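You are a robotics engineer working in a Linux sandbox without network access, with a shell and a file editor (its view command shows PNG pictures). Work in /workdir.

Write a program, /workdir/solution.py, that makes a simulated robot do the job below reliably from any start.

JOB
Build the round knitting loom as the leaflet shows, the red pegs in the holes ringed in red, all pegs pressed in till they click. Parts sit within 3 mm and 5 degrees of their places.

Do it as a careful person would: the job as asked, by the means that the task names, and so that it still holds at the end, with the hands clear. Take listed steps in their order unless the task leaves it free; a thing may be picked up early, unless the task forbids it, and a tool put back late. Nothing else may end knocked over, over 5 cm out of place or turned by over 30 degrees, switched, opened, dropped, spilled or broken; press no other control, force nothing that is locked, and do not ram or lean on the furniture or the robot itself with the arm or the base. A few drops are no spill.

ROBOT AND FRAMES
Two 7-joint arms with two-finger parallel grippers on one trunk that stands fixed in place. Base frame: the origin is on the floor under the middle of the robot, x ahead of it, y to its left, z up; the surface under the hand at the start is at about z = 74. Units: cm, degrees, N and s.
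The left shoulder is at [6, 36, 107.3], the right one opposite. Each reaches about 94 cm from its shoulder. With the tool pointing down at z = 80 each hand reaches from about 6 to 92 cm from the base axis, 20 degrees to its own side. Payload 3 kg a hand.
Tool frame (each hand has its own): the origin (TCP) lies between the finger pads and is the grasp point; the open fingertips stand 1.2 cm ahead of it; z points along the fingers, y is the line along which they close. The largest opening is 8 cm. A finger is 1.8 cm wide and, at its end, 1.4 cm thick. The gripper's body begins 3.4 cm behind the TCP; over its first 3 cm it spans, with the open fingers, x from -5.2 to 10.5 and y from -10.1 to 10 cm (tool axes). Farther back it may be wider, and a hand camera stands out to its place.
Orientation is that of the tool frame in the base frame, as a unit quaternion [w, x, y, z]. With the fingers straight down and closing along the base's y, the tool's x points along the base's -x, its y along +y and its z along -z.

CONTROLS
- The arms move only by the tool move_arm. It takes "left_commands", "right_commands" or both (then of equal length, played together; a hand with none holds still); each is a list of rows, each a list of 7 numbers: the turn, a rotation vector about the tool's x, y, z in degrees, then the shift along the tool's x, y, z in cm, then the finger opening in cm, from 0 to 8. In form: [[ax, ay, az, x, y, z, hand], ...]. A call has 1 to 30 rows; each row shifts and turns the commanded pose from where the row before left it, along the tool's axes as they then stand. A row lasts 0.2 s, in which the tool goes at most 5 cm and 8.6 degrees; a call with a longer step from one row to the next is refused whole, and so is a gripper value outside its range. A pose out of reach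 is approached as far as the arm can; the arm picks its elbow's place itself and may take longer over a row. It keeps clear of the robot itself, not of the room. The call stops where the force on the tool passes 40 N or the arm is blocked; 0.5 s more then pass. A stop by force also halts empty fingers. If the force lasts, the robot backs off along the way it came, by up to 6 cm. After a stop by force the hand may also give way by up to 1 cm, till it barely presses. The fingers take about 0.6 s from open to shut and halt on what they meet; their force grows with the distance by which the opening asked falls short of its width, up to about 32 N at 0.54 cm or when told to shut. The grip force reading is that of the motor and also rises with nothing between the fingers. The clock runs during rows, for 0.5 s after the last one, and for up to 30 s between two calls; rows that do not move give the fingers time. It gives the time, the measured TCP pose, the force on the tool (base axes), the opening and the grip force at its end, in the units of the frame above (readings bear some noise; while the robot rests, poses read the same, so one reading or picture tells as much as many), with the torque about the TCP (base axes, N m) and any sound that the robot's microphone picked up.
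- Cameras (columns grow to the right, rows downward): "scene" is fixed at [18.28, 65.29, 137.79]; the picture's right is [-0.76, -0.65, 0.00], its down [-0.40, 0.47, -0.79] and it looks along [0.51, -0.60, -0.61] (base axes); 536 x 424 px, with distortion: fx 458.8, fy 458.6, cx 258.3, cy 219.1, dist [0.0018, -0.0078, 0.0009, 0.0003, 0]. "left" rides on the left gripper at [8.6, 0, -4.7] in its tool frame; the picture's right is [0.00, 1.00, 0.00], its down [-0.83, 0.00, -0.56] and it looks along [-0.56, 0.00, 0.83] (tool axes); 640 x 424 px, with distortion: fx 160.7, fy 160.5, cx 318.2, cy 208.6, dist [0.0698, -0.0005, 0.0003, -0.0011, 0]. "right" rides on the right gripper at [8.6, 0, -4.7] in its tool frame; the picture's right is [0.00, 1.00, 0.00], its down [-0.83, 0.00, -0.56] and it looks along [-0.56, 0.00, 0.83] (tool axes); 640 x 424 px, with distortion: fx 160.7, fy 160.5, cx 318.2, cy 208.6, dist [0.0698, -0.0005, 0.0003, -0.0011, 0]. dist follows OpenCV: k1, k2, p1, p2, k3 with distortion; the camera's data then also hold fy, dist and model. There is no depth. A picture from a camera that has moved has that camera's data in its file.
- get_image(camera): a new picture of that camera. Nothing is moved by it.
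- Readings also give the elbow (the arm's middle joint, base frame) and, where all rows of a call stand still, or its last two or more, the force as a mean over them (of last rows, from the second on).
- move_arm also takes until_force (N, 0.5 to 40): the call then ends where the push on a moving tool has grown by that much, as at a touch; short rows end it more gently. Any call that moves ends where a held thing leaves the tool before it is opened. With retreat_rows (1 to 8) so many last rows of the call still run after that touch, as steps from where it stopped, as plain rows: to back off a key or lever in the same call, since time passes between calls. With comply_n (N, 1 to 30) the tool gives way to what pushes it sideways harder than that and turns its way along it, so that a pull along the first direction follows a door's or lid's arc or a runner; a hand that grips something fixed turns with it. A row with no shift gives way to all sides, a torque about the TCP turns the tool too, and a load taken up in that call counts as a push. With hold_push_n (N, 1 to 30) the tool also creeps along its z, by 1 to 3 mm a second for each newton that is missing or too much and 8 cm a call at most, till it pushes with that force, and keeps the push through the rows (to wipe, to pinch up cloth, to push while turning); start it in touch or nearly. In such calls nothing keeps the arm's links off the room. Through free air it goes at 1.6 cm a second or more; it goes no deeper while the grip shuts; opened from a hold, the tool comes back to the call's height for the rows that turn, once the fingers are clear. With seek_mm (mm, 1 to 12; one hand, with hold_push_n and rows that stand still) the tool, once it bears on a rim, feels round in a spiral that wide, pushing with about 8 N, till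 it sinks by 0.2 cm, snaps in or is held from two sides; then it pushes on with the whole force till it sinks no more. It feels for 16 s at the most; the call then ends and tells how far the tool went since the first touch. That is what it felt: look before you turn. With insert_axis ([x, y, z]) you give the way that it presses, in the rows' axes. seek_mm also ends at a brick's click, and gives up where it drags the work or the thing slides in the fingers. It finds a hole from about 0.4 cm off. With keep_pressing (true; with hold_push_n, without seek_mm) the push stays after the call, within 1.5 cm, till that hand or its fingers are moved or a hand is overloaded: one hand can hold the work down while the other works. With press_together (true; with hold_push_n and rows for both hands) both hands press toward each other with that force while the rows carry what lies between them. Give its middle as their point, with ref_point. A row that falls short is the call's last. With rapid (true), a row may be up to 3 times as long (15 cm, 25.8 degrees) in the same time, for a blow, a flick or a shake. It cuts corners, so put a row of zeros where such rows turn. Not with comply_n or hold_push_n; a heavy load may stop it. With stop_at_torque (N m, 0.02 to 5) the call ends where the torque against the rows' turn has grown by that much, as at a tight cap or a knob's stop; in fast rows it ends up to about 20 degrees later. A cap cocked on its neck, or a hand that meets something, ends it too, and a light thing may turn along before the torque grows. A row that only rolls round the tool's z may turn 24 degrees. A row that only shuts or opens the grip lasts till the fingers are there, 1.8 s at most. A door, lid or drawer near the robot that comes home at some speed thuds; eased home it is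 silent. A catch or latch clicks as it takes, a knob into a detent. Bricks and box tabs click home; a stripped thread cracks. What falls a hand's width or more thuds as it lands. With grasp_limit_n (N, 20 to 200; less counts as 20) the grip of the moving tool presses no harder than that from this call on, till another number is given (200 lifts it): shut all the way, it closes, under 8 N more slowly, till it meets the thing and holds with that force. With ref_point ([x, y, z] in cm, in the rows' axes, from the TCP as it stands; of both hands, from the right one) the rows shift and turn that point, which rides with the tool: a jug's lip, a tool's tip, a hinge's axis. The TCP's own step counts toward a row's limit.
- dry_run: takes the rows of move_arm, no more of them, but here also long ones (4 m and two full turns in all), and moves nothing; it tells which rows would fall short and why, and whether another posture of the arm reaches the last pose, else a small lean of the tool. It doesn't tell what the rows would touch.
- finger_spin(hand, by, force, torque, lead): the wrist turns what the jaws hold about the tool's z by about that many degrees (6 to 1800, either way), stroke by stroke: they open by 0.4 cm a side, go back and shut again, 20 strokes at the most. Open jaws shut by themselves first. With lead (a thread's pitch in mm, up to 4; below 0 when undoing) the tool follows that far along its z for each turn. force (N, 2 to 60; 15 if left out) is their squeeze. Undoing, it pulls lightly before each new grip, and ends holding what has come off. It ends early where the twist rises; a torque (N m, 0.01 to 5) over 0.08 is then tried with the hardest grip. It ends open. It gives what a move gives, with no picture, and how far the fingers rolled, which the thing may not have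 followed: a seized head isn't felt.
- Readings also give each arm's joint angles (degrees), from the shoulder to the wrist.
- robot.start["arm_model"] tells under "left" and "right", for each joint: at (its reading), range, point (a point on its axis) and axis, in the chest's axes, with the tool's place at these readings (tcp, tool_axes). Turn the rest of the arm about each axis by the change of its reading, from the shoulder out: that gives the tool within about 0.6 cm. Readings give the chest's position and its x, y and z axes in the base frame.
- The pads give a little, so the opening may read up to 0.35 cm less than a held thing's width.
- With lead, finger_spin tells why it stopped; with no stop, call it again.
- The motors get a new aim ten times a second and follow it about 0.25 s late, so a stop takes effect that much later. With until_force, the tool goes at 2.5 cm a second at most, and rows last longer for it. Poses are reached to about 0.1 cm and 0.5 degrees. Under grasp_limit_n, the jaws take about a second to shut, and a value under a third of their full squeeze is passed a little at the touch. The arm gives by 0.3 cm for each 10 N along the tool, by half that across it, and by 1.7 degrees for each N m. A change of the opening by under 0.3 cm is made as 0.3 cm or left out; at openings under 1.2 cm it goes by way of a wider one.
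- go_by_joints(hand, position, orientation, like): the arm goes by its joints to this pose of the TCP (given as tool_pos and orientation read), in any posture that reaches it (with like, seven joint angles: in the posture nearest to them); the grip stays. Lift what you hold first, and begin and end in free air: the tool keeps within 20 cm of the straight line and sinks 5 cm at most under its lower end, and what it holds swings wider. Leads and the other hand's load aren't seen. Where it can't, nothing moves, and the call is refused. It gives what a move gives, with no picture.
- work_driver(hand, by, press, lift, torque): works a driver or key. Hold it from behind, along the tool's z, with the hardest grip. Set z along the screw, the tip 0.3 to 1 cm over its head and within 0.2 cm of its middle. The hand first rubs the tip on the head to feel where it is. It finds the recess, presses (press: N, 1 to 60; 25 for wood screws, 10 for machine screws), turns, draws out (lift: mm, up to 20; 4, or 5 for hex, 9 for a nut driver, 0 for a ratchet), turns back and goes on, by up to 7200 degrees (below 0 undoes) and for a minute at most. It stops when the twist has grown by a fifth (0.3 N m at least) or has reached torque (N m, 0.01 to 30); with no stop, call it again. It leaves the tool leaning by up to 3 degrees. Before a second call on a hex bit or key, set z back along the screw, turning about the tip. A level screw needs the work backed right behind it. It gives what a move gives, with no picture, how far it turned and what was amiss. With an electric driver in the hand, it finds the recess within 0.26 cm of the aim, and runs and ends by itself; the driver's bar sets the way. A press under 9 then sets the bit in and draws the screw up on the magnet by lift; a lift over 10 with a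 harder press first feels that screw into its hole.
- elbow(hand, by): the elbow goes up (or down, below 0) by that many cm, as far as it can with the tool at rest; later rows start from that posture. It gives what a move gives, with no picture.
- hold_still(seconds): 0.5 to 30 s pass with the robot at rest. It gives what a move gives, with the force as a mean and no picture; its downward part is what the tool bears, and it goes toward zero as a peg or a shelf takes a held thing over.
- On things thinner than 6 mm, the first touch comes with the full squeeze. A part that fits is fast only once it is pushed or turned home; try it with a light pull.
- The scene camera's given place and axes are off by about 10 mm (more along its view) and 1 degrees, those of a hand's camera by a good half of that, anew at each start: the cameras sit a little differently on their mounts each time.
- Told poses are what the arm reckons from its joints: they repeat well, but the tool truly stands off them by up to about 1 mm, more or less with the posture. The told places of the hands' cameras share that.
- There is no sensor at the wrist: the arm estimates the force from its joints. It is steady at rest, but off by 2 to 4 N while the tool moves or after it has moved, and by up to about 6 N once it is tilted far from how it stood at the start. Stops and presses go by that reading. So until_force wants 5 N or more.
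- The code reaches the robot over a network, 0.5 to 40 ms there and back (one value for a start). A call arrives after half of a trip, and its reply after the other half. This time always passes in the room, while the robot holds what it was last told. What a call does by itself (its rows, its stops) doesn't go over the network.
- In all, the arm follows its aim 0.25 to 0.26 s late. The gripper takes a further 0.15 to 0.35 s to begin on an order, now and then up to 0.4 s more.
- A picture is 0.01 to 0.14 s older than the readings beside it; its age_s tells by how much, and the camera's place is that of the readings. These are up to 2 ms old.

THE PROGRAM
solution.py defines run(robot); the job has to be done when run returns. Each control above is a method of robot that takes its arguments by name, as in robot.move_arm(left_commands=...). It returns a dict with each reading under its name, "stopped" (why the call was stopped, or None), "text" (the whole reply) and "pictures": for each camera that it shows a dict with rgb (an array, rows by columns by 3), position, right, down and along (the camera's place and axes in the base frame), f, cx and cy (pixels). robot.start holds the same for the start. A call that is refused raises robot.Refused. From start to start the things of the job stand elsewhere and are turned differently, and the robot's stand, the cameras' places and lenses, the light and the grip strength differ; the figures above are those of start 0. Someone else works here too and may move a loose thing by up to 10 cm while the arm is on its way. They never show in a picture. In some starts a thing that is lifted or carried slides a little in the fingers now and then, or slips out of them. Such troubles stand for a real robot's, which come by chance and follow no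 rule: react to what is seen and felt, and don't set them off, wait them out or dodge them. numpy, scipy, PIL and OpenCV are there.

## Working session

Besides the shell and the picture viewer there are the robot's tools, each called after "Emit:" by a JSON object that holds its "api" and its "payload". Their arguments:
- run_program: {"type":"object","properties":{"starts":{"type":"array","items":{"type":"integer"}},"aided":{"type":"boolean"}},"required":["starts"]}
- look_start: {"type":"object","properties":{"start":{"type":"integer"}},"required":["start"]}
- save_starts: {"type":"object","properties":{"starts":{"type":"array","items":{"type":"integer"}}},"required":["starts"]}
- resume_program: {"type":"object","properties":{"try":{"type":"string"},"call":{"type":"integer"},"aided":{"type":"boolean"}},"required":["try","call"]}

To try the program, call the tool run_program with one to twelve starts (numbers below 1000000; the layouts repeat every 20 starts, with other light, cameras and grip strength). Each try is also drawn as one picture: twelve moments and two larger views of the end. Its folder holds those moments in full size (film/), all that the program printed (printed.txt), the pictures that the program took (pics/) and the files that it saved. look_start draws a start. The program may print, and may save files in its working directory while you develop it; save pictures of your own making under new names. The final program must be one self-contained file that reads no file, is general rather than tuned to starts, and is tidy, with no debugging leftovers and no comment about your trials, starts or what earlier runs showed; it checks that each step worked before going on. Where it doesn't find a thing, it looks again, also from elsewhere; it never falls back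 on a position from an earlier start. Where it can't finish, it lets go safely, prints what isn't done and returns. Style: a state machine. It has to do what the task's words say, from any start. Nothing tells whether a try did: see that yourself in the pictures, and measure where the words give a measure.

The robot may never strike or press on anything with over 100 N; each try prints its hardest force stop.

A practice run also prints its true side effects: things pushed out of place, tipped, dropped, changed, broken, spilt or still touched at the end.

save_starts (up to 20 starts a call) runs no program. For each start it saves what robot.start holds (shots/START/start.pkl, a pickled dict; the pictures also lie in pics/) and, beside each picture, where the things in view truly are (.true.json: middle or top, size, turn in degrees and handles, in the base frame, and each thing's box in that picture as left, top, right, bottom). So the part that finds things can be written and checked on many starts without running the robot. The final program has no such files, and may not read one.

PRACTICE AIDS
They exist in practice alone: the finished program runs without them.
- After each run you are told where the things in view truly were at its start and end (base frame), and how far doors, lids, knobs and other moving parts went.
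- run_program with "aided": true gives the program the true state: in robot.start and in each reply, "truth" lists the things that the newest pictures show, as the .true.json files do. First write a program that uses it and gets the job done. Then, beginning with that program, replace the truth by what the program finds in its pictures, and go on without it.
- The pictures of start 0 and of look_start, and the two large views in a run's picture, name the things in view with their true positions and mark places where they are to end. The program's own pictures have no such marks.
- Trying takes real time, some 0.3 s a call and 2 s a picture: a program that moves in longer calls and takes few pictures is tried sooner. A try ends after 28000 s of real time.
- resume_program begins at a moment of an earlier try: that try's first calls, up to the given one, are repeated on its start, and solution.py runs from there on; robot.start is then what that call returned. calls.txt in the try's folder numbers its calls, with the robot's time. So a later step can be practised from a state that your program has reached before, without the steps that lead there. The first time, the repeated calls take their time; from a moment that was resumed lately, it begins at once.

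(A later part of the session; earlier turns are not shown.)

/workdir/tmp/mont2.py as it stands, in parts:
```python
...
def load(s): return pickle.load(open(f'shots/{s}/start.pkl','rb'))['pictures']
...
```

View /workdir/tmp/o.png

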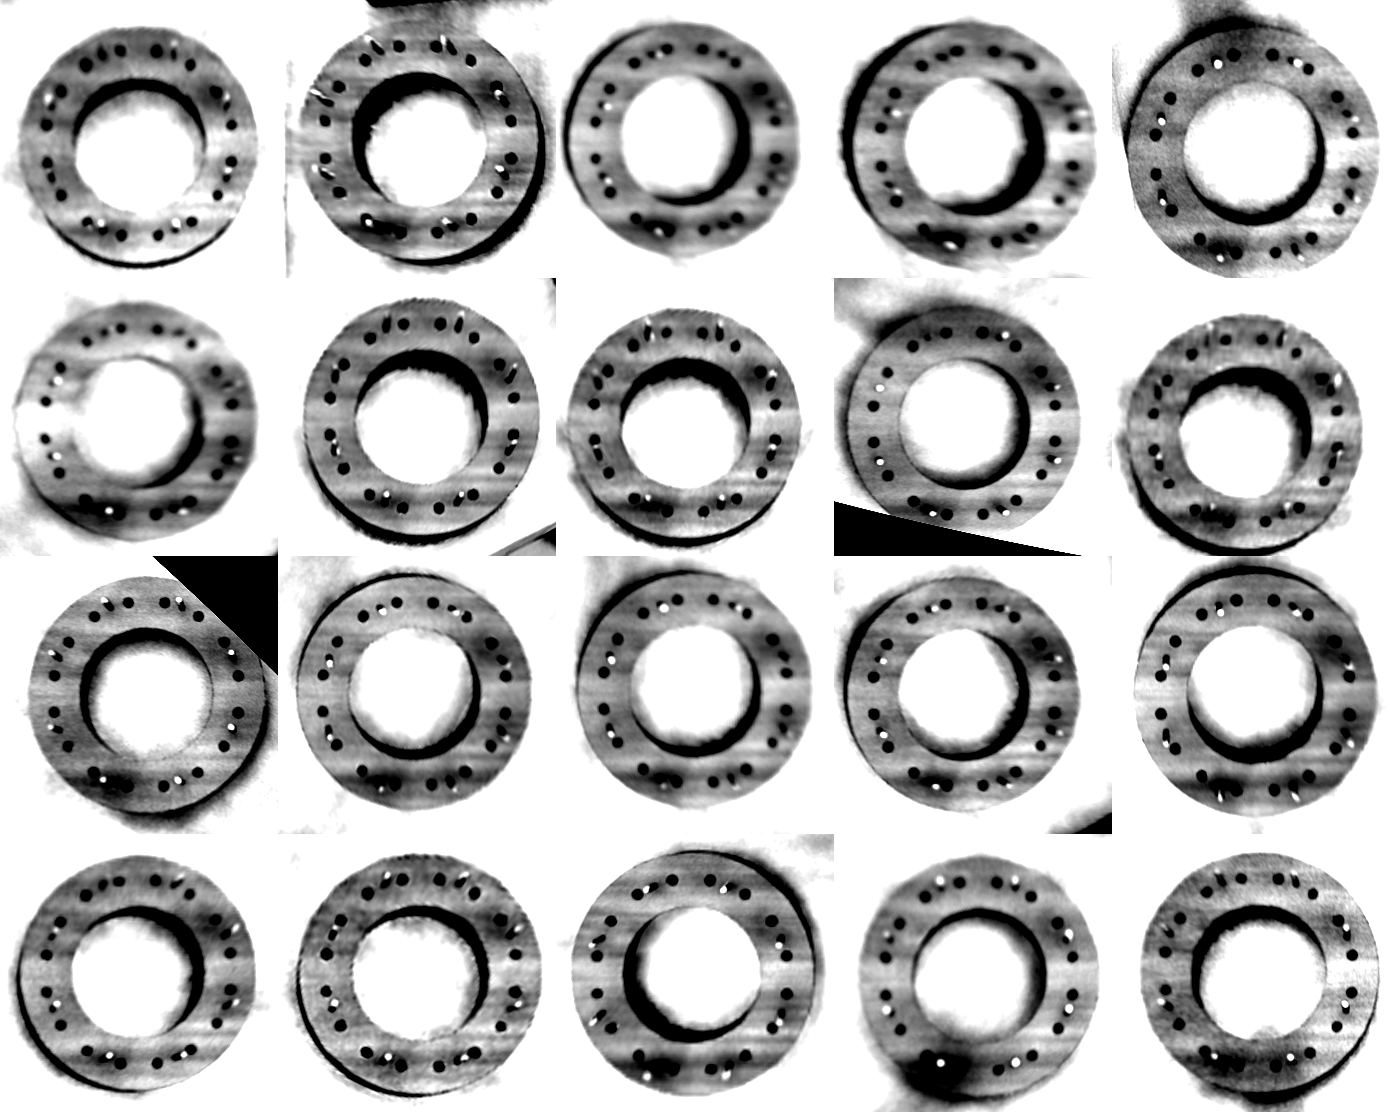

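```bash
cd /workdir; mkdir -p src
cat > src/a_head.py <<'E'
"""Builds the round knitting loom: base ring, four quarter rims, red pegs, white pegs.

Units are cm, degrees and N. Poses are 4x4 matrices in the robot's base frame.
"""
import itertools
import math

import cv2
import numpy as np
from scipy.optimize import least_squares
from scipy.spatial.transform import Rotation

# The room.
TABLE_Z = 74.0
MAT_Z = TABLE_Z + 1.2

# The robot.
SHOULDER = {"left": np.array([6.0, 36.0, 107.3]), "right": np.array([6.0, -36.0, 107.3])}
TWIST_RANGE = {"left": (-209.0, 119.0), "right": (-119.0, 209.0)}
ARM_LENGTH = 71.9
WRIST_ALONG, WRIST_ASIDE = 20.7, 8.8
CAMERA_PLACE = np.array([8.56, 0.0, -4.67])
CAMERA_TILT = 34.2
UP = np.array([0.0, 0.0, 1.0])
POINT_DOWN = np.diag([-1.0, 1.0, -1.0])


E
cat > src/b_geom.py <<'E'
# ---------------------------------------------------------------- geometry

def turn(vector):
    """Rotation matrix of a rotation vector in degrees."""
    return Rotation.from_rotvec(np.array(vector, float), degrees=True).as_matrix()


def turn_vector(matrix):
    return Rotation.from_matrix(matrix[:3, :3]).as_rotvec(degrees=True)


def frame(place=(0, 0, 0), axes=None):
    pose = np.eye(4)
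    pose[:3, 3] = place
    if axes is not None:
        pose[:3, :3] = axes
    return pose


def level(x, y, z, yaw):
    return frame((x, y, z), turn((0, 0, yaw)))


def shifted(pose, by):
    return frame(pose[:3, 3] + np.asarray(by, float), pose[:3, :3])


def nudged(pose, step):
    """The pose moved by (x, y, z, turn about x, y, z) in its own axes."""
    return pose @ frame(step[:3], turn(step[3:]))


def inverse(pose):
    return frame(-pose[:3, :3].T @ pose[:3, 3], pose[:3, :3].T)


def carry(pose, points):
    return np.asarray(points, float) @ pose[:3, :3].T + pose[:3, 3]


def polar(radius, angle, z=0.0):
    radius, angle, z = np.broadcast_arrays(radius, np.radians(angle), z)
    return np.stack([radius * np.cos(angle), radius * np.sin(angle), z], -1).astype(float)


def bearing(vector):
    return math.degrees(math.atan2(vector[1], vector[0]))


def wrap(angle, period=360.0):
    return (angle + period / 2) % period - period / 2


def norm(vector):
    return np.linalg.norm(vector, axis=-1)


def swing(start, end):
    """The shortest rotation vector that takes one unit vector to another."""
    axis = np.cross(start, end)
    return axis / max(norm(axis), 1e-9) * math.degrees(math.atan2(norm(axis), np.dot(start, end)))


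def tool_axes(yaw, lean=0.0):
    """Fingers down, turned by yaw; a positive lean lifts the camera's side."""
    return turn((0, 0, yaw)) @ POINT_DOWN @ turn((0, lean, 0))


def tilt_and_yaw(pose):
    tilt = swing(-UP, pose[:3, 2])
    return tilt, bearing(turn(-tilt) @ -pose[:3, 0])


E
cat > src/e_arm.py <<'E'
# ---------------------------------------------------------------- arms

def spare_reach(side, pose):
    """How much farther the arm could stretch at this tool pose."""
    flange = pose[:3, 3] - WRIST_ALONG * pose[:3, 2] - SHOULDER[side]
    along = flange @ pose[:3, 2]
    aside = math.sqrt(max(flange @ flange - along ** 2, 0.0))
    return ARM_LENGTH - math.hypot(along, aside - WRIST_ASIDE)


def twist_of(side, pose, near=None):
    """The tool's yaw against the arm's heading, unwrapped into the wrist's range."""
    if near is None:
        near = sum(TWIST_RANGE[side]) / 2
    heading = bearing(pose[:3, 3] - WRIST_ALONG * pose[:3, 2] - SHOULDER[side])
    return near + wrap(tilt_and_yaw(pose)[1] - heading - near)


def spare_twist(side, pose):
    low, high = TWIST_RANGE[side]
    twist = twist_of(side, pose)
    return min(twist - low, high - twist)


class Arm:
    """One arm with its gripper and camera; keeps track of the commanded pose."""

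    def __init__(self, robot, side):
        self.robot, self.side = robot, side
        self.mount = np.zeros(6)
        self.calibrated = False
        self.read(robot.start)
        self.aim = self.pose
        self.opening = min(self.gap, 8.0)

    def read(self, reply):
        w, x, y, z = reply[f"{self.side}_orientation"]
        self.pose = frame(reply[f"{self.side}_tool_pos"], Rotation.from_quat([x, y, z, w]).as_matrix())
        self.gap = reply[f"{self.side}_finger_gap"]
        self.force = np.array(reply[f"{self.side}_ft_force"], float)
        self.stopped = reply.get("stopped")
        self.heard = str(reply.get("heard") or "")

    def look(self):
        picture = self.robot.get_image(camera=self.side)["pictures"][self.side]
        return View(picture, self.pose[:3, 3], self.gap, self.mount)

    def send(self, rows, **options):
        """Plays rows; tells whether they ran to their end."""
        for first in range(0, len(rows), 30):
            part = [[*map(float, row), float(self.opening)] for row in rows[first:first + 30]]
            self.read(self.robot.move_arm(**{f"{self.side}_commands": part}, **options))
            if self.stopped:
                self.aim = self.pose
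                return False
        return True

    def path(self, start, end, pace):
        """Poses along a straight line, with the wrist turning the way that its range allows."""
        (tilt0, yaw0), (tilt1, yaw1) = tilt_and_yaw(start), tilt_and_yaw(end)
        twist = twist_of(self.side, end) - twist_of(self.side, start)
        spin = twist + wrap(yaw1 - yaw0 - twist)
        shift = end[:3, 3] - start[:3, 3]
        count = max(1, math.ceil(norm(shift) / pace), math.ceil(math.hypot(spin, norm(tilt1 - tilt0)) / 7.5))
        return [frame(start[:3, 3] + s * shift, turn(tilt0 + s * (tilt1 - tilt0)) @ tool_axes(yaw0 + s * spin))
                for s in np.arange(1, count + 1) / count]

    def rows_through(self, poses, pace):
        rows, at = [], self.aim
        for pose in poses:
            for following in self.path(at, pose, pace):
                step = inverse(at) @ following
                rows.append([*turn_vector(step), *step[:3, 3]])
                at = following
            rows.append([0.0] * 6)
        return rows

    def move(self, *poses, pace=4.0, opening=None, **options):
        """Moves through the poses; tells whether the tool got to the last one."""
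        if opening is not None:
            self.opening = opening
        if not self.send(self.rows_through(poses, pace), **options):
            return False
        miss = inverse(poses[-1]) @ self.pose
        arrived = norm(miss[:3, 3]) < 0.3 and norm(turn_vector(miss)) < 1.2
        share = 0.25 if arrived else 1.0 if norm(self.force) < 5 else 0.0
        self.aim = nudged(poses[-1], share * np.r_[miss[:3, 3], turn_vector(miss)])
        return arrived

    def grip(self, opening):
        self.opening = opening
        self.send([[0.0] * 6])
        return self.gap


E
cat > src/c_view.py <<'E'
# ---------------------------------------------------------------- pictures

class View:
    """A picture from a hand camera, with the tool pose at which it was taken."""

    def __init__(self, picture, tool_place, gap, mount):
        self.rgb = np.ascontiguousarray(picture["rgb"][..., :3])
        self.lens = np.array([[picture["f"], 0, picture["cx"]],
                              [0, picture.get("fy", picture["f"]), picture["cy"]], [0, 0, 1]], float)
        self.dist = np.array(picture.get("dist", np.zeros(5)), float)
        axes = Rotation.from_matrix(np.array([picture["right"], picture["down"], picture["along"]]).T).as_matrix()
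        self.seat = frame(CAMERA_PLACE, turn((0, -CAMERA_TILT, 0)) @ turn((0, 0, 90)))
        self.tool = frame(tool_place, axes @ self.seat[:3, :3].T)
        self.gap = gap
        self.remount(mount)

    def remount(self, mount):
        self.camera = nudged(self.tool @ self.seat, mount)
        self.eye = self.camera[:3, 3]

    def project(self, points):
        local = (np.asarray(points, float) - self.eye) @ self.camera[:3, :3]
        depth = np.maximum(local[..., 2], 1e-3)
        x, y = local[..., 0] / depth, local[..., 1] / depth
        k1, k2, p1, p2, k3 = self.dist
        r2 = np.minimum(x * x + y * y, 16.0)
        gain = 1 + r2 * (k1 + r2 * (k2 + r2 * k3))
        far = r2 >= 16.0
        u = np.where(far, 99.0, x * gain + 2 * p1 * x * y + p2 * (r2 + 2 * x * x))
        v = np.where(far, 99.0, y * gain + p1 * (r2 + 2 * y * y) + 2 * p2 * x * y)
        return np.stack([self.lens[0, 0] * u + self.lens[0, 2], self.lens[1, 1] * v + self.lens[1, 2]], -1)


E
cat > dev/rec.py <<'E'


# ---- development recorder (not part of the final program)
import pickle, zlib, traceback
class Rec:
    def __init__(s, robot):
        s._r = robot; s.Refused = robot.Refused; s.start = robot.start; s.log = [('start', {}, robot.start)]
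    def __getattr__(s, name):
        f = getattr(s._r, name)
        def call(**kw):
            r = f(**kw)
            s.log.append((name, kw, r))
            return r
        return call
_run = run
def run(robot):
    rec = Rec(robot)
    try:
        _run(rec)
    finally:
        out = []
        for n, kw, r in rec.log:
            r = dict(r)
            if r.get('pictures'):
                r['pictures'] = {c: dict(p, rgb=cv2.imencode('.png', np.ascontiguousarray(p['rgb']))[1]) for c, p in r['pictures'].items()}
            out.append((n, kw, r))
        pickle.dump(out, open('rec.pkl', 'wb'))
E
cat > dev/collect.py <<'E'
def eye_pose(eye, yaw, lean):
    axes = tool_axes(yaw, lean)
    return frame(np.array(eye) - axes @ CAMERA_PLACE, axes)
def run(robot):
    L, R = Arm(robot, 'left'), Arm(robot, 'right')
    T = robot.start['truth']
    ring = np.array([t['centre'] for t in T if t['name'] == 'loom base ring'][0])
    rims = np.array([t['centre'] for t in T if t['name'] == 'quarter rim'])
    pegs = np.array([t['centre'] for t in T if t['name'] == 'loom peg'])
    def go(a, *p, **k):
        ok = a.move(*p, **k)
        if not ok: print('MISS', a.side, np.round(p[-1][:3, 3], 1), np.round(a.pose[:3, 3], 1), a.stopped, round(spare_reach(a.side, p[-1]), 1))
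    go(R, frame((38, -50, 102), tool_axes(-20)))
    go(L, eye_pose((46, 22, 110), 0, 5)); L.look()
    go(L, eye_pose((50, -2, 110), 0, 5)); L.look()
    def calib(a):
        az = bearing(ring - SHOULDER[a.side])
        for dy, lean, back, h in ((0, 25, 4, 19), (60, 5, 11, 15), (-60, 5, 11, 15)):
            go(a, eye_pose(ring * [1, 1, 0] + polar(-back, az + dy, 75.7 + h), az + dy, lean)); a.look()
    calib(L)
    m = rims.mean(0)
    go(L, eye_pose((m[0] - 12, m[1], 96), 0, 18)); L.look()
    go(L, eye_pose((min(m[0] + 4, 76), m[1], 96), 0, 18)); L.look()
    go(L, frame((38, 52, 102), tool_axes(20)))
    calib(R)
    p = pegs.mean(0) + [0, -2.4, 0]
    go(R, eye_pose((p[0] - 5, p[1], 100), 0, 22)); R.look()
    q = pegs[pegs[:, 0] < pegs[:, 0].min() + 7]
    q = q[int(abs(ring[0] * 10)) % len(q)]
    yaw = [t['yaw'] for t in T if t['name'] == 'loom peg'][0] + 90 + 35
    g = frame((q[0], q[1], 79.2), tool_axes(yaw))
    go(R, shifted(g, (0, 0, 5)), opening=2.8); R.look()
    go(R, g, pace=1.5); R.grip(0); R.look()
    go(R, shifted(g, (0, 0, 7.5)), pace=2); R.look()
    go(R, frame((ring[0] - 6, ring[1] - 6, 86), tool_axes(yaw))); R.look()
E
cat src/a_head.py src/b_geom.py src/c_view.py src/e_arm.py dev/collect.py dev/rec.py > solution.py; python3 -c "import solution"
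```

```text
(no output)
```

Emit:
{"api": "run_program", "payload": {"starts": [21,23], "aided": true}}

```text
start 21: the program ran to its end; ended at 44 s after 33 calls; force stops 0; side effects: loom peg is still touched; picture: runs/008_start21/film.png
truly, at the start (base frame, cm): loom base ring middle [70.8, -6.3, 75.4], turned 178.0 degrees; quarter rim middle [55.5, 29.3, 76.0], turned -84.0 degrees; quarter rim middle [62.5, 30.0, 76.0], turned -84.0 degrees; quarter rim middle [69.4, 30.7, 76.0], turned -84.0 degrees; quarter rim middle [84.9, 34.6, 75.5], turned -18.0 degrees; loom peg middle [59.0, -24.0, 77.9], turned -86.0 degrees; loom peg middle [63.8, -23.7, 77.9], turned -86.0 degrees; loom peg middle [68.6, -23.4, 77.9], turned -86.0 degrees; loom peg middle [73.3, -23.1, 77.9], turned -86.0 degrees; loom peg middle [73.7, -27.9, 77.9], turned -86.0 degrees; loom peg middle [59.3, -28.8, 77.9], turned -86.0 degrees; loom peg middle [64.1, -28.5, 77.9], turned -86.0 degrees; loom peg middle [68.9, -28.2, 77.9], turned -86.0 degrees; loom peg middle [69.2, -33.0, 77.9], turned -86.0 degrees; loom peg middle [74.0, -32.7, 77.9], turned -86.0 degrees; loom peg middle [59.6, -33.6, 77.9], turned -86.0 degrees
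truly, at the end (base frame, cm): loom base ring middle [70.8, -6.3, 75.4], turned 178.0 degrees; quarter rim middle [55.5, 29.3, 76.0], turned -84.0 degrees; quarter rim middle [62.5, 30.0, 76.0], turned -84.0 degrees; quarter rim middle [69.4, 30.7, 76.0], turned -84.0 degrees; quarter rim middle [84.9, 34.6, 75.5], turned -18.0 degrees; loom peg middle [59.0, -24.0, 77.9], turned -86.0 degrees; loom peg middle [63.8, -23.7, 77.9], turned -86.0 degrees; loom peg middle [68.6, -23.4, 77.9], turned -86.0 degrees; loom peg middle [73.4, -23.1, 77.9], turned -86.0 degrees; loom peg middle [73.7, -27.9, 77.9], turned -86.0 degrees; loom peg middle [59.3, -28.8, 77.9], turned -86.0 degrees; loom peg middle [64.8, -12.3, 84.8], turned -86.0 degrees; loom peg middle [68.9, -28.2, 77.9], turned -86.0 degrees; loom peg middle [69.2, -33.0, 77.9], turned -86.0 degrees; loom peg middle [74.0, -32.7, 77.9], turned -86.0 degrees; loom peg middle [64.4, -33.3, 77.9], turned -86.0 degrees
MISS left [72.3 -7.3 86.8] [67.  -5.4 93.5] None -8.1
MISS right [72.4 -5.6 86.8] [71.3 -6.9 87.3] None -2.0

start 23: the program ran to its end; ended at 44 s after 33 calls; force stops 0; side effects: loom peg is still touched; picture: runs/008_start23/film.png
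truly, at the start (base frame, cm): loom base ring middle [77.9, 2.4, 75.4], turned -12.0 degrees; quarter rim middle [65.7, 33.4, 76.0], turned -96.0 degrees; quarter rim middle [72.7, 32.7, 76.0], turned -96.0 degrees; quarter rim middle [79.7, 32.0, 76.0], turned -96.0 degrees; quarter rim middle [87.8, 33.7, 76.0], turned -90.0 degrees; loom peg middle [70.3, -15.8, 77.9], turned -89.0 degrees; loom peg middle [75.1, -15.7, 77.9], turned -89.0 degrees; loom peg middle [79.9, -15.6, 77.9], turned -89.0 degrees; loom peg middle [84.7, -15.5, 77.9], turned -89.0 degrees; loom peg middle [84.8, -20.3, 77.9], turned -89.0 degrees; loom peg middle [70.4, -20.6, 77.9], turned -89.0 degrees; loom peg middle [75.2, -20.5, 77.9], turned -89.0 degrees; loom peg middle [80.0, -20.4, 77.9], turned -89.0 degrees; loom peg middle [80.1, -25.2, 77.9], turned -89.0 degrees; loom peg middle [84.9, -25.1, 77.9], turned -89.0 degrees; loom peg middle [70.5, -25.4, 77.9], turned -89.0 degrees
truly, at the end (base frame, cm): loom base ring middle [77.9, 2.4, 75.4], turned -12.0 degrees; quarter rim middle [65.7, 33.4, 76.0], turned -96.0 degrees; quarter rim middle [72.7, 32.7, 76.0], turned -96.0 degrees; quarter rim middle [79.7, 32.0, 76.0], turned -96.0 degrees; quarter rim middle [87.8, 33.7, 76.0], turned -90.0 degrees; loom peg middle [70.3, -15.8, 77.9], turned -89.0 degrees; loom peg middle [75.1, -15.7, 77.9], turned -89.0 degrees; loom peg middle [79.9, -15.6, 77.9], turned -89.0 degrees; loom peg middle [84.7, -15.5, 77.9], turned -89.0 degrees; loom peg middle [84.8, -20.3, 77.9], turned -89.0 degrees; loom peg middle [70.4, -20.6, 77.9], turned -89.0 degrees; loom peg middle [75.2, -20.5, 77.9], turned -89.0 degrees; loom peg middle [80.0, -20.4, 77.9], turned -89.0 degrees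; loom peg middle [80.1, -25.2, 77.9], turned -89.0 degrees; loom peg middle [84.9, -25.1, 77.9], turned -89.0 degrees; loom peg middle [71.9, -3.7, 84.7], turned -89.0 degrees
MISS left [79.5  1.6 86.8] [70.7  0.2 94.2] None -10.0
MISS left [82.7 33.  88.9] [79.8 32.9 88.8] None -3.0
MISS right [79.5  3.2 86.8] [72.2 -5.9 89.5] None -12.2
MISS right [77.8 -0.5 85.3] [77.3 -0.9 85.4] None -0.3
MISS right [ 79.  -22.4  92.5] [ 77.5 -12.1  89.7] None -2.2
```

```bash
cd /workdir; ls runs; cat runs/*start2[13]/printed.txt
```

```text
002_start0
003_start0
004_start0
005_start0
006_start0
007_start0
008_start21
008_start23
MISS left [72.3 -7.3 86.8] [67.  -5.4 93.5] None -8.1
MISS right [72.4 -5.6 86.8] [71.3 -6.9 87.3] None -2.0
MISS left [79.5  1.6 86.8] [70.7  0.2 94.2] None -10.0
MISS left [82.7 33.  88.9] [79.8 32.9 88.8] None -3.0
MISS right [79.5  3.2 86.8] [72.2 -5.9 89.5] None -12.2
MISS right [77.8 -0.5 85.3] [77.3 -0.9 85.4] None -0.3
MISS right [ 79.  -22.4  92.5] [ 77.5 -12.1  89.7] None -2.2
```

```bash
cd /workdir; cat > tmp/lib.py <<'E'
import sys, pickle, glob, json, numpy as np, cv2, importlib.util, os
np.set_printoptions(precision=2,suppress=True,linewidth=200)
src=''.join(open(f).read() for f in sorted(glob.glob('/workdir/src/*.py')))
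open('/workdir/tmp/S.py','w').write(src)
sys.path.insert(0,'/workdir/tmp')
import S
from S import *
def save(n,im): cv2.imwrite('/workdir/tmp/'+n+'.png',np.ascontiguousarray(im[:,:,::-1] if im.ndim==3 else im))
def grid(ims,nc):
    h=max(i.shape[0] for i in ims); w=max(i.shape[1] for i in ims)
    ims=[np.pad(i if i.ndim==3 else np.dstack([i]*3),((0,h-i.shape[0]),(0,w-i.shape[1]),(0,0))) for i in ims]
    while len(ims)%nc: ims.append(ims[0]*0)
    return np.vstack([np.hstack(ims[k:k+nc]) for k in range(0,len(ims),nc)])
def loadrec(d):
    L=pickle.load(open(f'/workdir/runs/{d}/rec.pkl','rb'))
    for n,kw,r in L:
        for c,p in (r.get('pictures') or {}).items(): p['rgb']=cv2.imdecode(p['rgb'],1)
    return L
def views(d):
    L=loadrec(d); out=[]; last=L[0][2]
    for i,(n,kw,r) in enumerate(L):
        if n=='get_image':
            h=kw['camera']
            if h=='scene': continue
            v=View(r['pictures'][h],last[h+'_tool_pos'],last[h+'_finger_gap'],np.zeros(6)); v.side=h; v.truth=r.get('truth'); v.call=i; v.pic=r['pictures'][h]
            out.append(v)
        elif 't' in r: last=r
    return out
def startview(s,h):
    d=pickle.load(open(f'/workdir/shots/{s}/start.pkl','rb'))
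    v=View(d['pictures'][h],d[h+'_tool_pos'],8.0,np.zeros(6)); v.side=h; v.pic=d['pictures'][h]
    th={}
    for c in ('scene','left','right'):
        for t in json.load(open(f'/workdir/shots/{s}/pics/000_{c}.true.json'))['things']: th[(t['name'],tuple(t['centre']))]=t
    v.truth=list(th.values())
    return v
def named(v,n): return [t for t in v.truth if t['name']==n]
def true_rim(t):
    a=t['yaw']+90; return level(*(np.array(t['centre'])-polar(7.54,a,-0.8)),a)
def zoom(im,f): return cv2.resize(im,None,fx=f,fy=f,interpolation=cv2.INTER_CUBIC)
def dots(im,uv,f=1,col=(0,255,0),r=1,o=(0,0)):
    for u in np.reshape(uv,(-1,2)):
        if np.all(np.abs(u)<5000): cv2.circle(im,(int(round((u[0]-o[0]+.5)*f-.5)),int(round((u[1]-o[1]+.5)*f-.5))),r,col,-1 if r<3 else 1)
    return im
E
cd tmp; cat > t.py <<'E'
from lib import *
V=views('008_start21')
print([np.round(v.eye-v.pic['position'],2) for v in V], np.abs(V[0].tool[:3,:3]-tool_axes(0,5)).max())
save('o',grid([V[i].rgb for i in (0,1,5,6,10,11)],3))
rows=[]
for s in range(20):
    v=startview(s,'left'); im=cv2.GaussianBlur(v.rgb.astype(np.float32),(0,0),0.6)+4
    def col(P):
        uv=np.round(v.project(P)).astype(int).reshape(-1,2); uv=uv[(uv[:,0]>=0)&(uv[:,0]<640)&(uv[:,1]>=0)&(uv[:,1]<424)]
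        c=np.log(im[uv[:,1],uv[:,0]]); return np.c_[c[:,0]-c[:,1],c[:,1]-c[:,2],c[:,1]]
    rc=np.array(named(v,'loom base ring')[0]['centre'])*[1,1,0]; A=np.arange(0,360,5)
    tab=np.median(col(rc+polar(2,A,74)),0); tab=np.median(col(rc+polar(14,A,74)),0)
    wal=np.median(col(rc+polar(9.6,A,75.7)),0)
    P=true_rim(named(v,'quarter rim')[1])
    rim=np.median(col(carry(P,polar(8.5,np.arange(-6,7)))),0)
    mat=np.median(col(carry(P,polar(5.3,np.arange(-26,27),-1.6))),0)
    c=col(carry(P,(polar(8.5,-33.75)+polar(np.array([[0.3],[0.6],[0.9],[1.2]]),A)).reshape(-1,3))); red=c[np.argsort(-(c[:,0]))[:40]].mean(0)
    fl=np.median(col(np.array([[x,y,74] for x in (38,40) for y in range(0,30)])),0) if v.eye[0]<46 else np.full(3,np.nan)
    print(s,tab,'wal',wal-tab,'rim',rim-tab,'mat',mat-tab,'red',red-tab,'floor',fl-tab)
E
python3 t.py 2>&1 | grep -v Warn
```

```text
[array([ 0.05, -0.12, -0.  ]), array([ 0.03, -0.11, -0.01]), array([ 0.05, -0.08,  0.02]), array([ 0.04, -0.11, -0.  ]), array([ 0.02, -0.09,  0.01]), array([-0.  , -0.06,  0.  ]), array([ 0.03, -0.06,  0.02]), array([-0.2 ,  0.07,  0.04]), array([-0.15,  0.06,  0.06]), array([-0.15,  0.08,  0.08]), array([-0.18,  0.11,  0.04]), array([-0.14,  0.1 ,  0.04]), array([-0.11,  0.11,  0.05]), array([-0.13,  0.06,  0.07]), array([-0.12,  0.13,  0.06])] 0.0030118353413076974
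0 [0.33 0.51 4.77] wal [ 0.18  0.01 -0.58] rim [-0.08 -0.06  0.26] mat [-0.3  -0.37 -0.54] red [ 0.61  0.18 -0.88] floor [-0.14 -0.28  0.23]
1 [0.28 0.45 4.6 ] wal [ 0.18  0.04 -0.54] rim [-0.1  -0.1   0.41] mat [-0.37 -0.39 -0.33] red [ 0.63 -0.05 -0.8 ] floor [nan nan nan]
2 [0.24 0.41 4.78] wal [ 0.15  0.04 -0.49] rim [-0.06 -0.05  0.22] mat [-0.3  -0.35 -0.51] red [ 0.39 -0.05 -0.5 ] floor [ 0.01 -0.13 -0.77]
3 [0.37 0.51 4.59] wal [ 0.21  0.04 -0.64] rim [-0.11 -0.1   0.38] mat [-0.34 -0.4  -0.38] red [ 0.54  0.1  -0.75] floor [nan nan nan]
4 [0.32 0.48 4.76] wal [ 0.13 -0.04 -0.48] rim [-0.1  -0.09  0.46] mat [-0.33 -0.35 -0.21] red [ 0.43  0.02 -0.44] floor [nan nan nan]
5 [0.38 0.55 4.57] wal [ 0.17  0.   -0.53] rim [-0.09 -0.08  0.29] mat [-0.37 -0.43 -0.39] red [ 0.56  0.1  -0.85] floor [-0.11 -0.24 -0.19]
6 [0.26 0.47 5.  ] wal [ 0.18  0.01 -0.54] rim [-0.07 -0.08  0.21] mat [-0.27 -0.33 -0.4 ] red [ 0.58  0.02 -0.85] floor [-0.03 -0.16 -0.34]
7 [0.35 0.49 4.63] wal [ 0.17  0.02 -0.57] rim [-0.11 -0.1   0.33] mat [-0.36 -0.4  -0.37] red [ 0.57  0.01 -0.73] floor [nan nan nan]
8 [0.29 0.39 4.73] wal [ 0.09 -0.11 -0.32] rim [-0.08 -0.04  0.27] mat [-0.32 -0.35 -0.54] red [ 0.55 -0.14 -0.71] floor [nan nan nan]
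9 [0.24 0.45 4.88] wal [ 0.18  0.02 -0.54] rim [-0.08 -0.08  0.17] mat [-0.18 -0.21 -0.91] red [ 0.34 -0.08 -0.38] floor [-0.04 -0.16 -0.54]
10 [0.33 0.49 4.87] wal [ 0.13 -0.07 -0.49] rim [-0.04  0.    0.02] mat [-0.3  -0.33 -0.56] red [ 0.6  -0.06 -0.85] floor [nan nan nan]
11 [0.26 0.4  4.86] wal [ 0.16 -0.01 -0.45] rim [-0.06 -0.07  0.26] mat [-0.3  -0.33 -0.33] red [ 0.52  0.06 -0.8 ] floor [nan nan nan]
12 [0.33 0.5  4.89] wal [ 0.17  0.01 -0.48] rim [-0.07 -0.04  0.25] mat [-0.24 -0.27 -0.31] red [ 0.58  0.1  -0.82] floor [nan nan nan]
13 [0.34 0.48 4.65] wal [ 0.12  0.02 -0.48] rim [-0.05 -0.01  0.11] mat [-0.33 -0.35 -0.9 ] red [ 0.82 -0.05 -1.51] floor [nan nan nan]
14 [0.4  0.56 4.6 ] wal [ 0.18 -0.03 -0.57] rim [-0.09 -0.09  0.29] mat [-0.32 -0.38 -0.55] red [ 0.62 -0.04 -1.04] floor [nan nan nan]
15 [0.31 0.5  4.75] wal [ 0.18  0.03 -0.59] rim [-0.1  -0.07  0.34] mat [-0.32 -0.35 -0.33] red [ 0.5   0.05 -0.8 ] floor [nan nan nan]
16 [0.26 0.41 4.82] wal [ 0.17 -0.04 -0.53] rim [-0.09 -0.08  0.32] mat [-0.31 -0.34 -0.34] red [ 0.63  0.1  -0.95] floor [-0.09 -0.25 -0.14]
17 [0.31 0.46 4.68] wal [ 0.16 -0.02 -0.55] rim [-0.09 -0.08  0.3 ] mat [-0.35 -0.39 -0.42] red [ 0.68  0.03 -1.19] floor [nan nan nan]
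18 [0.22 0.39 4.64] wal [ 0.13 -0.06 -0.48] rim [-0.06 -0.01  0.22] mat [-0.28 -0.31 -0.78] red [ 0.39 -0.06 -0.55] floor [nan nan nan]
19 [0.29 0.48 4.78] wal [ 0.17  0.04 -0.59] rim [-0.03 -0.   -0.04] mat [-0.35 -0.35 -0.75] red [ 0.9  -0.08 -1.59] floor [nan nan nan]
```

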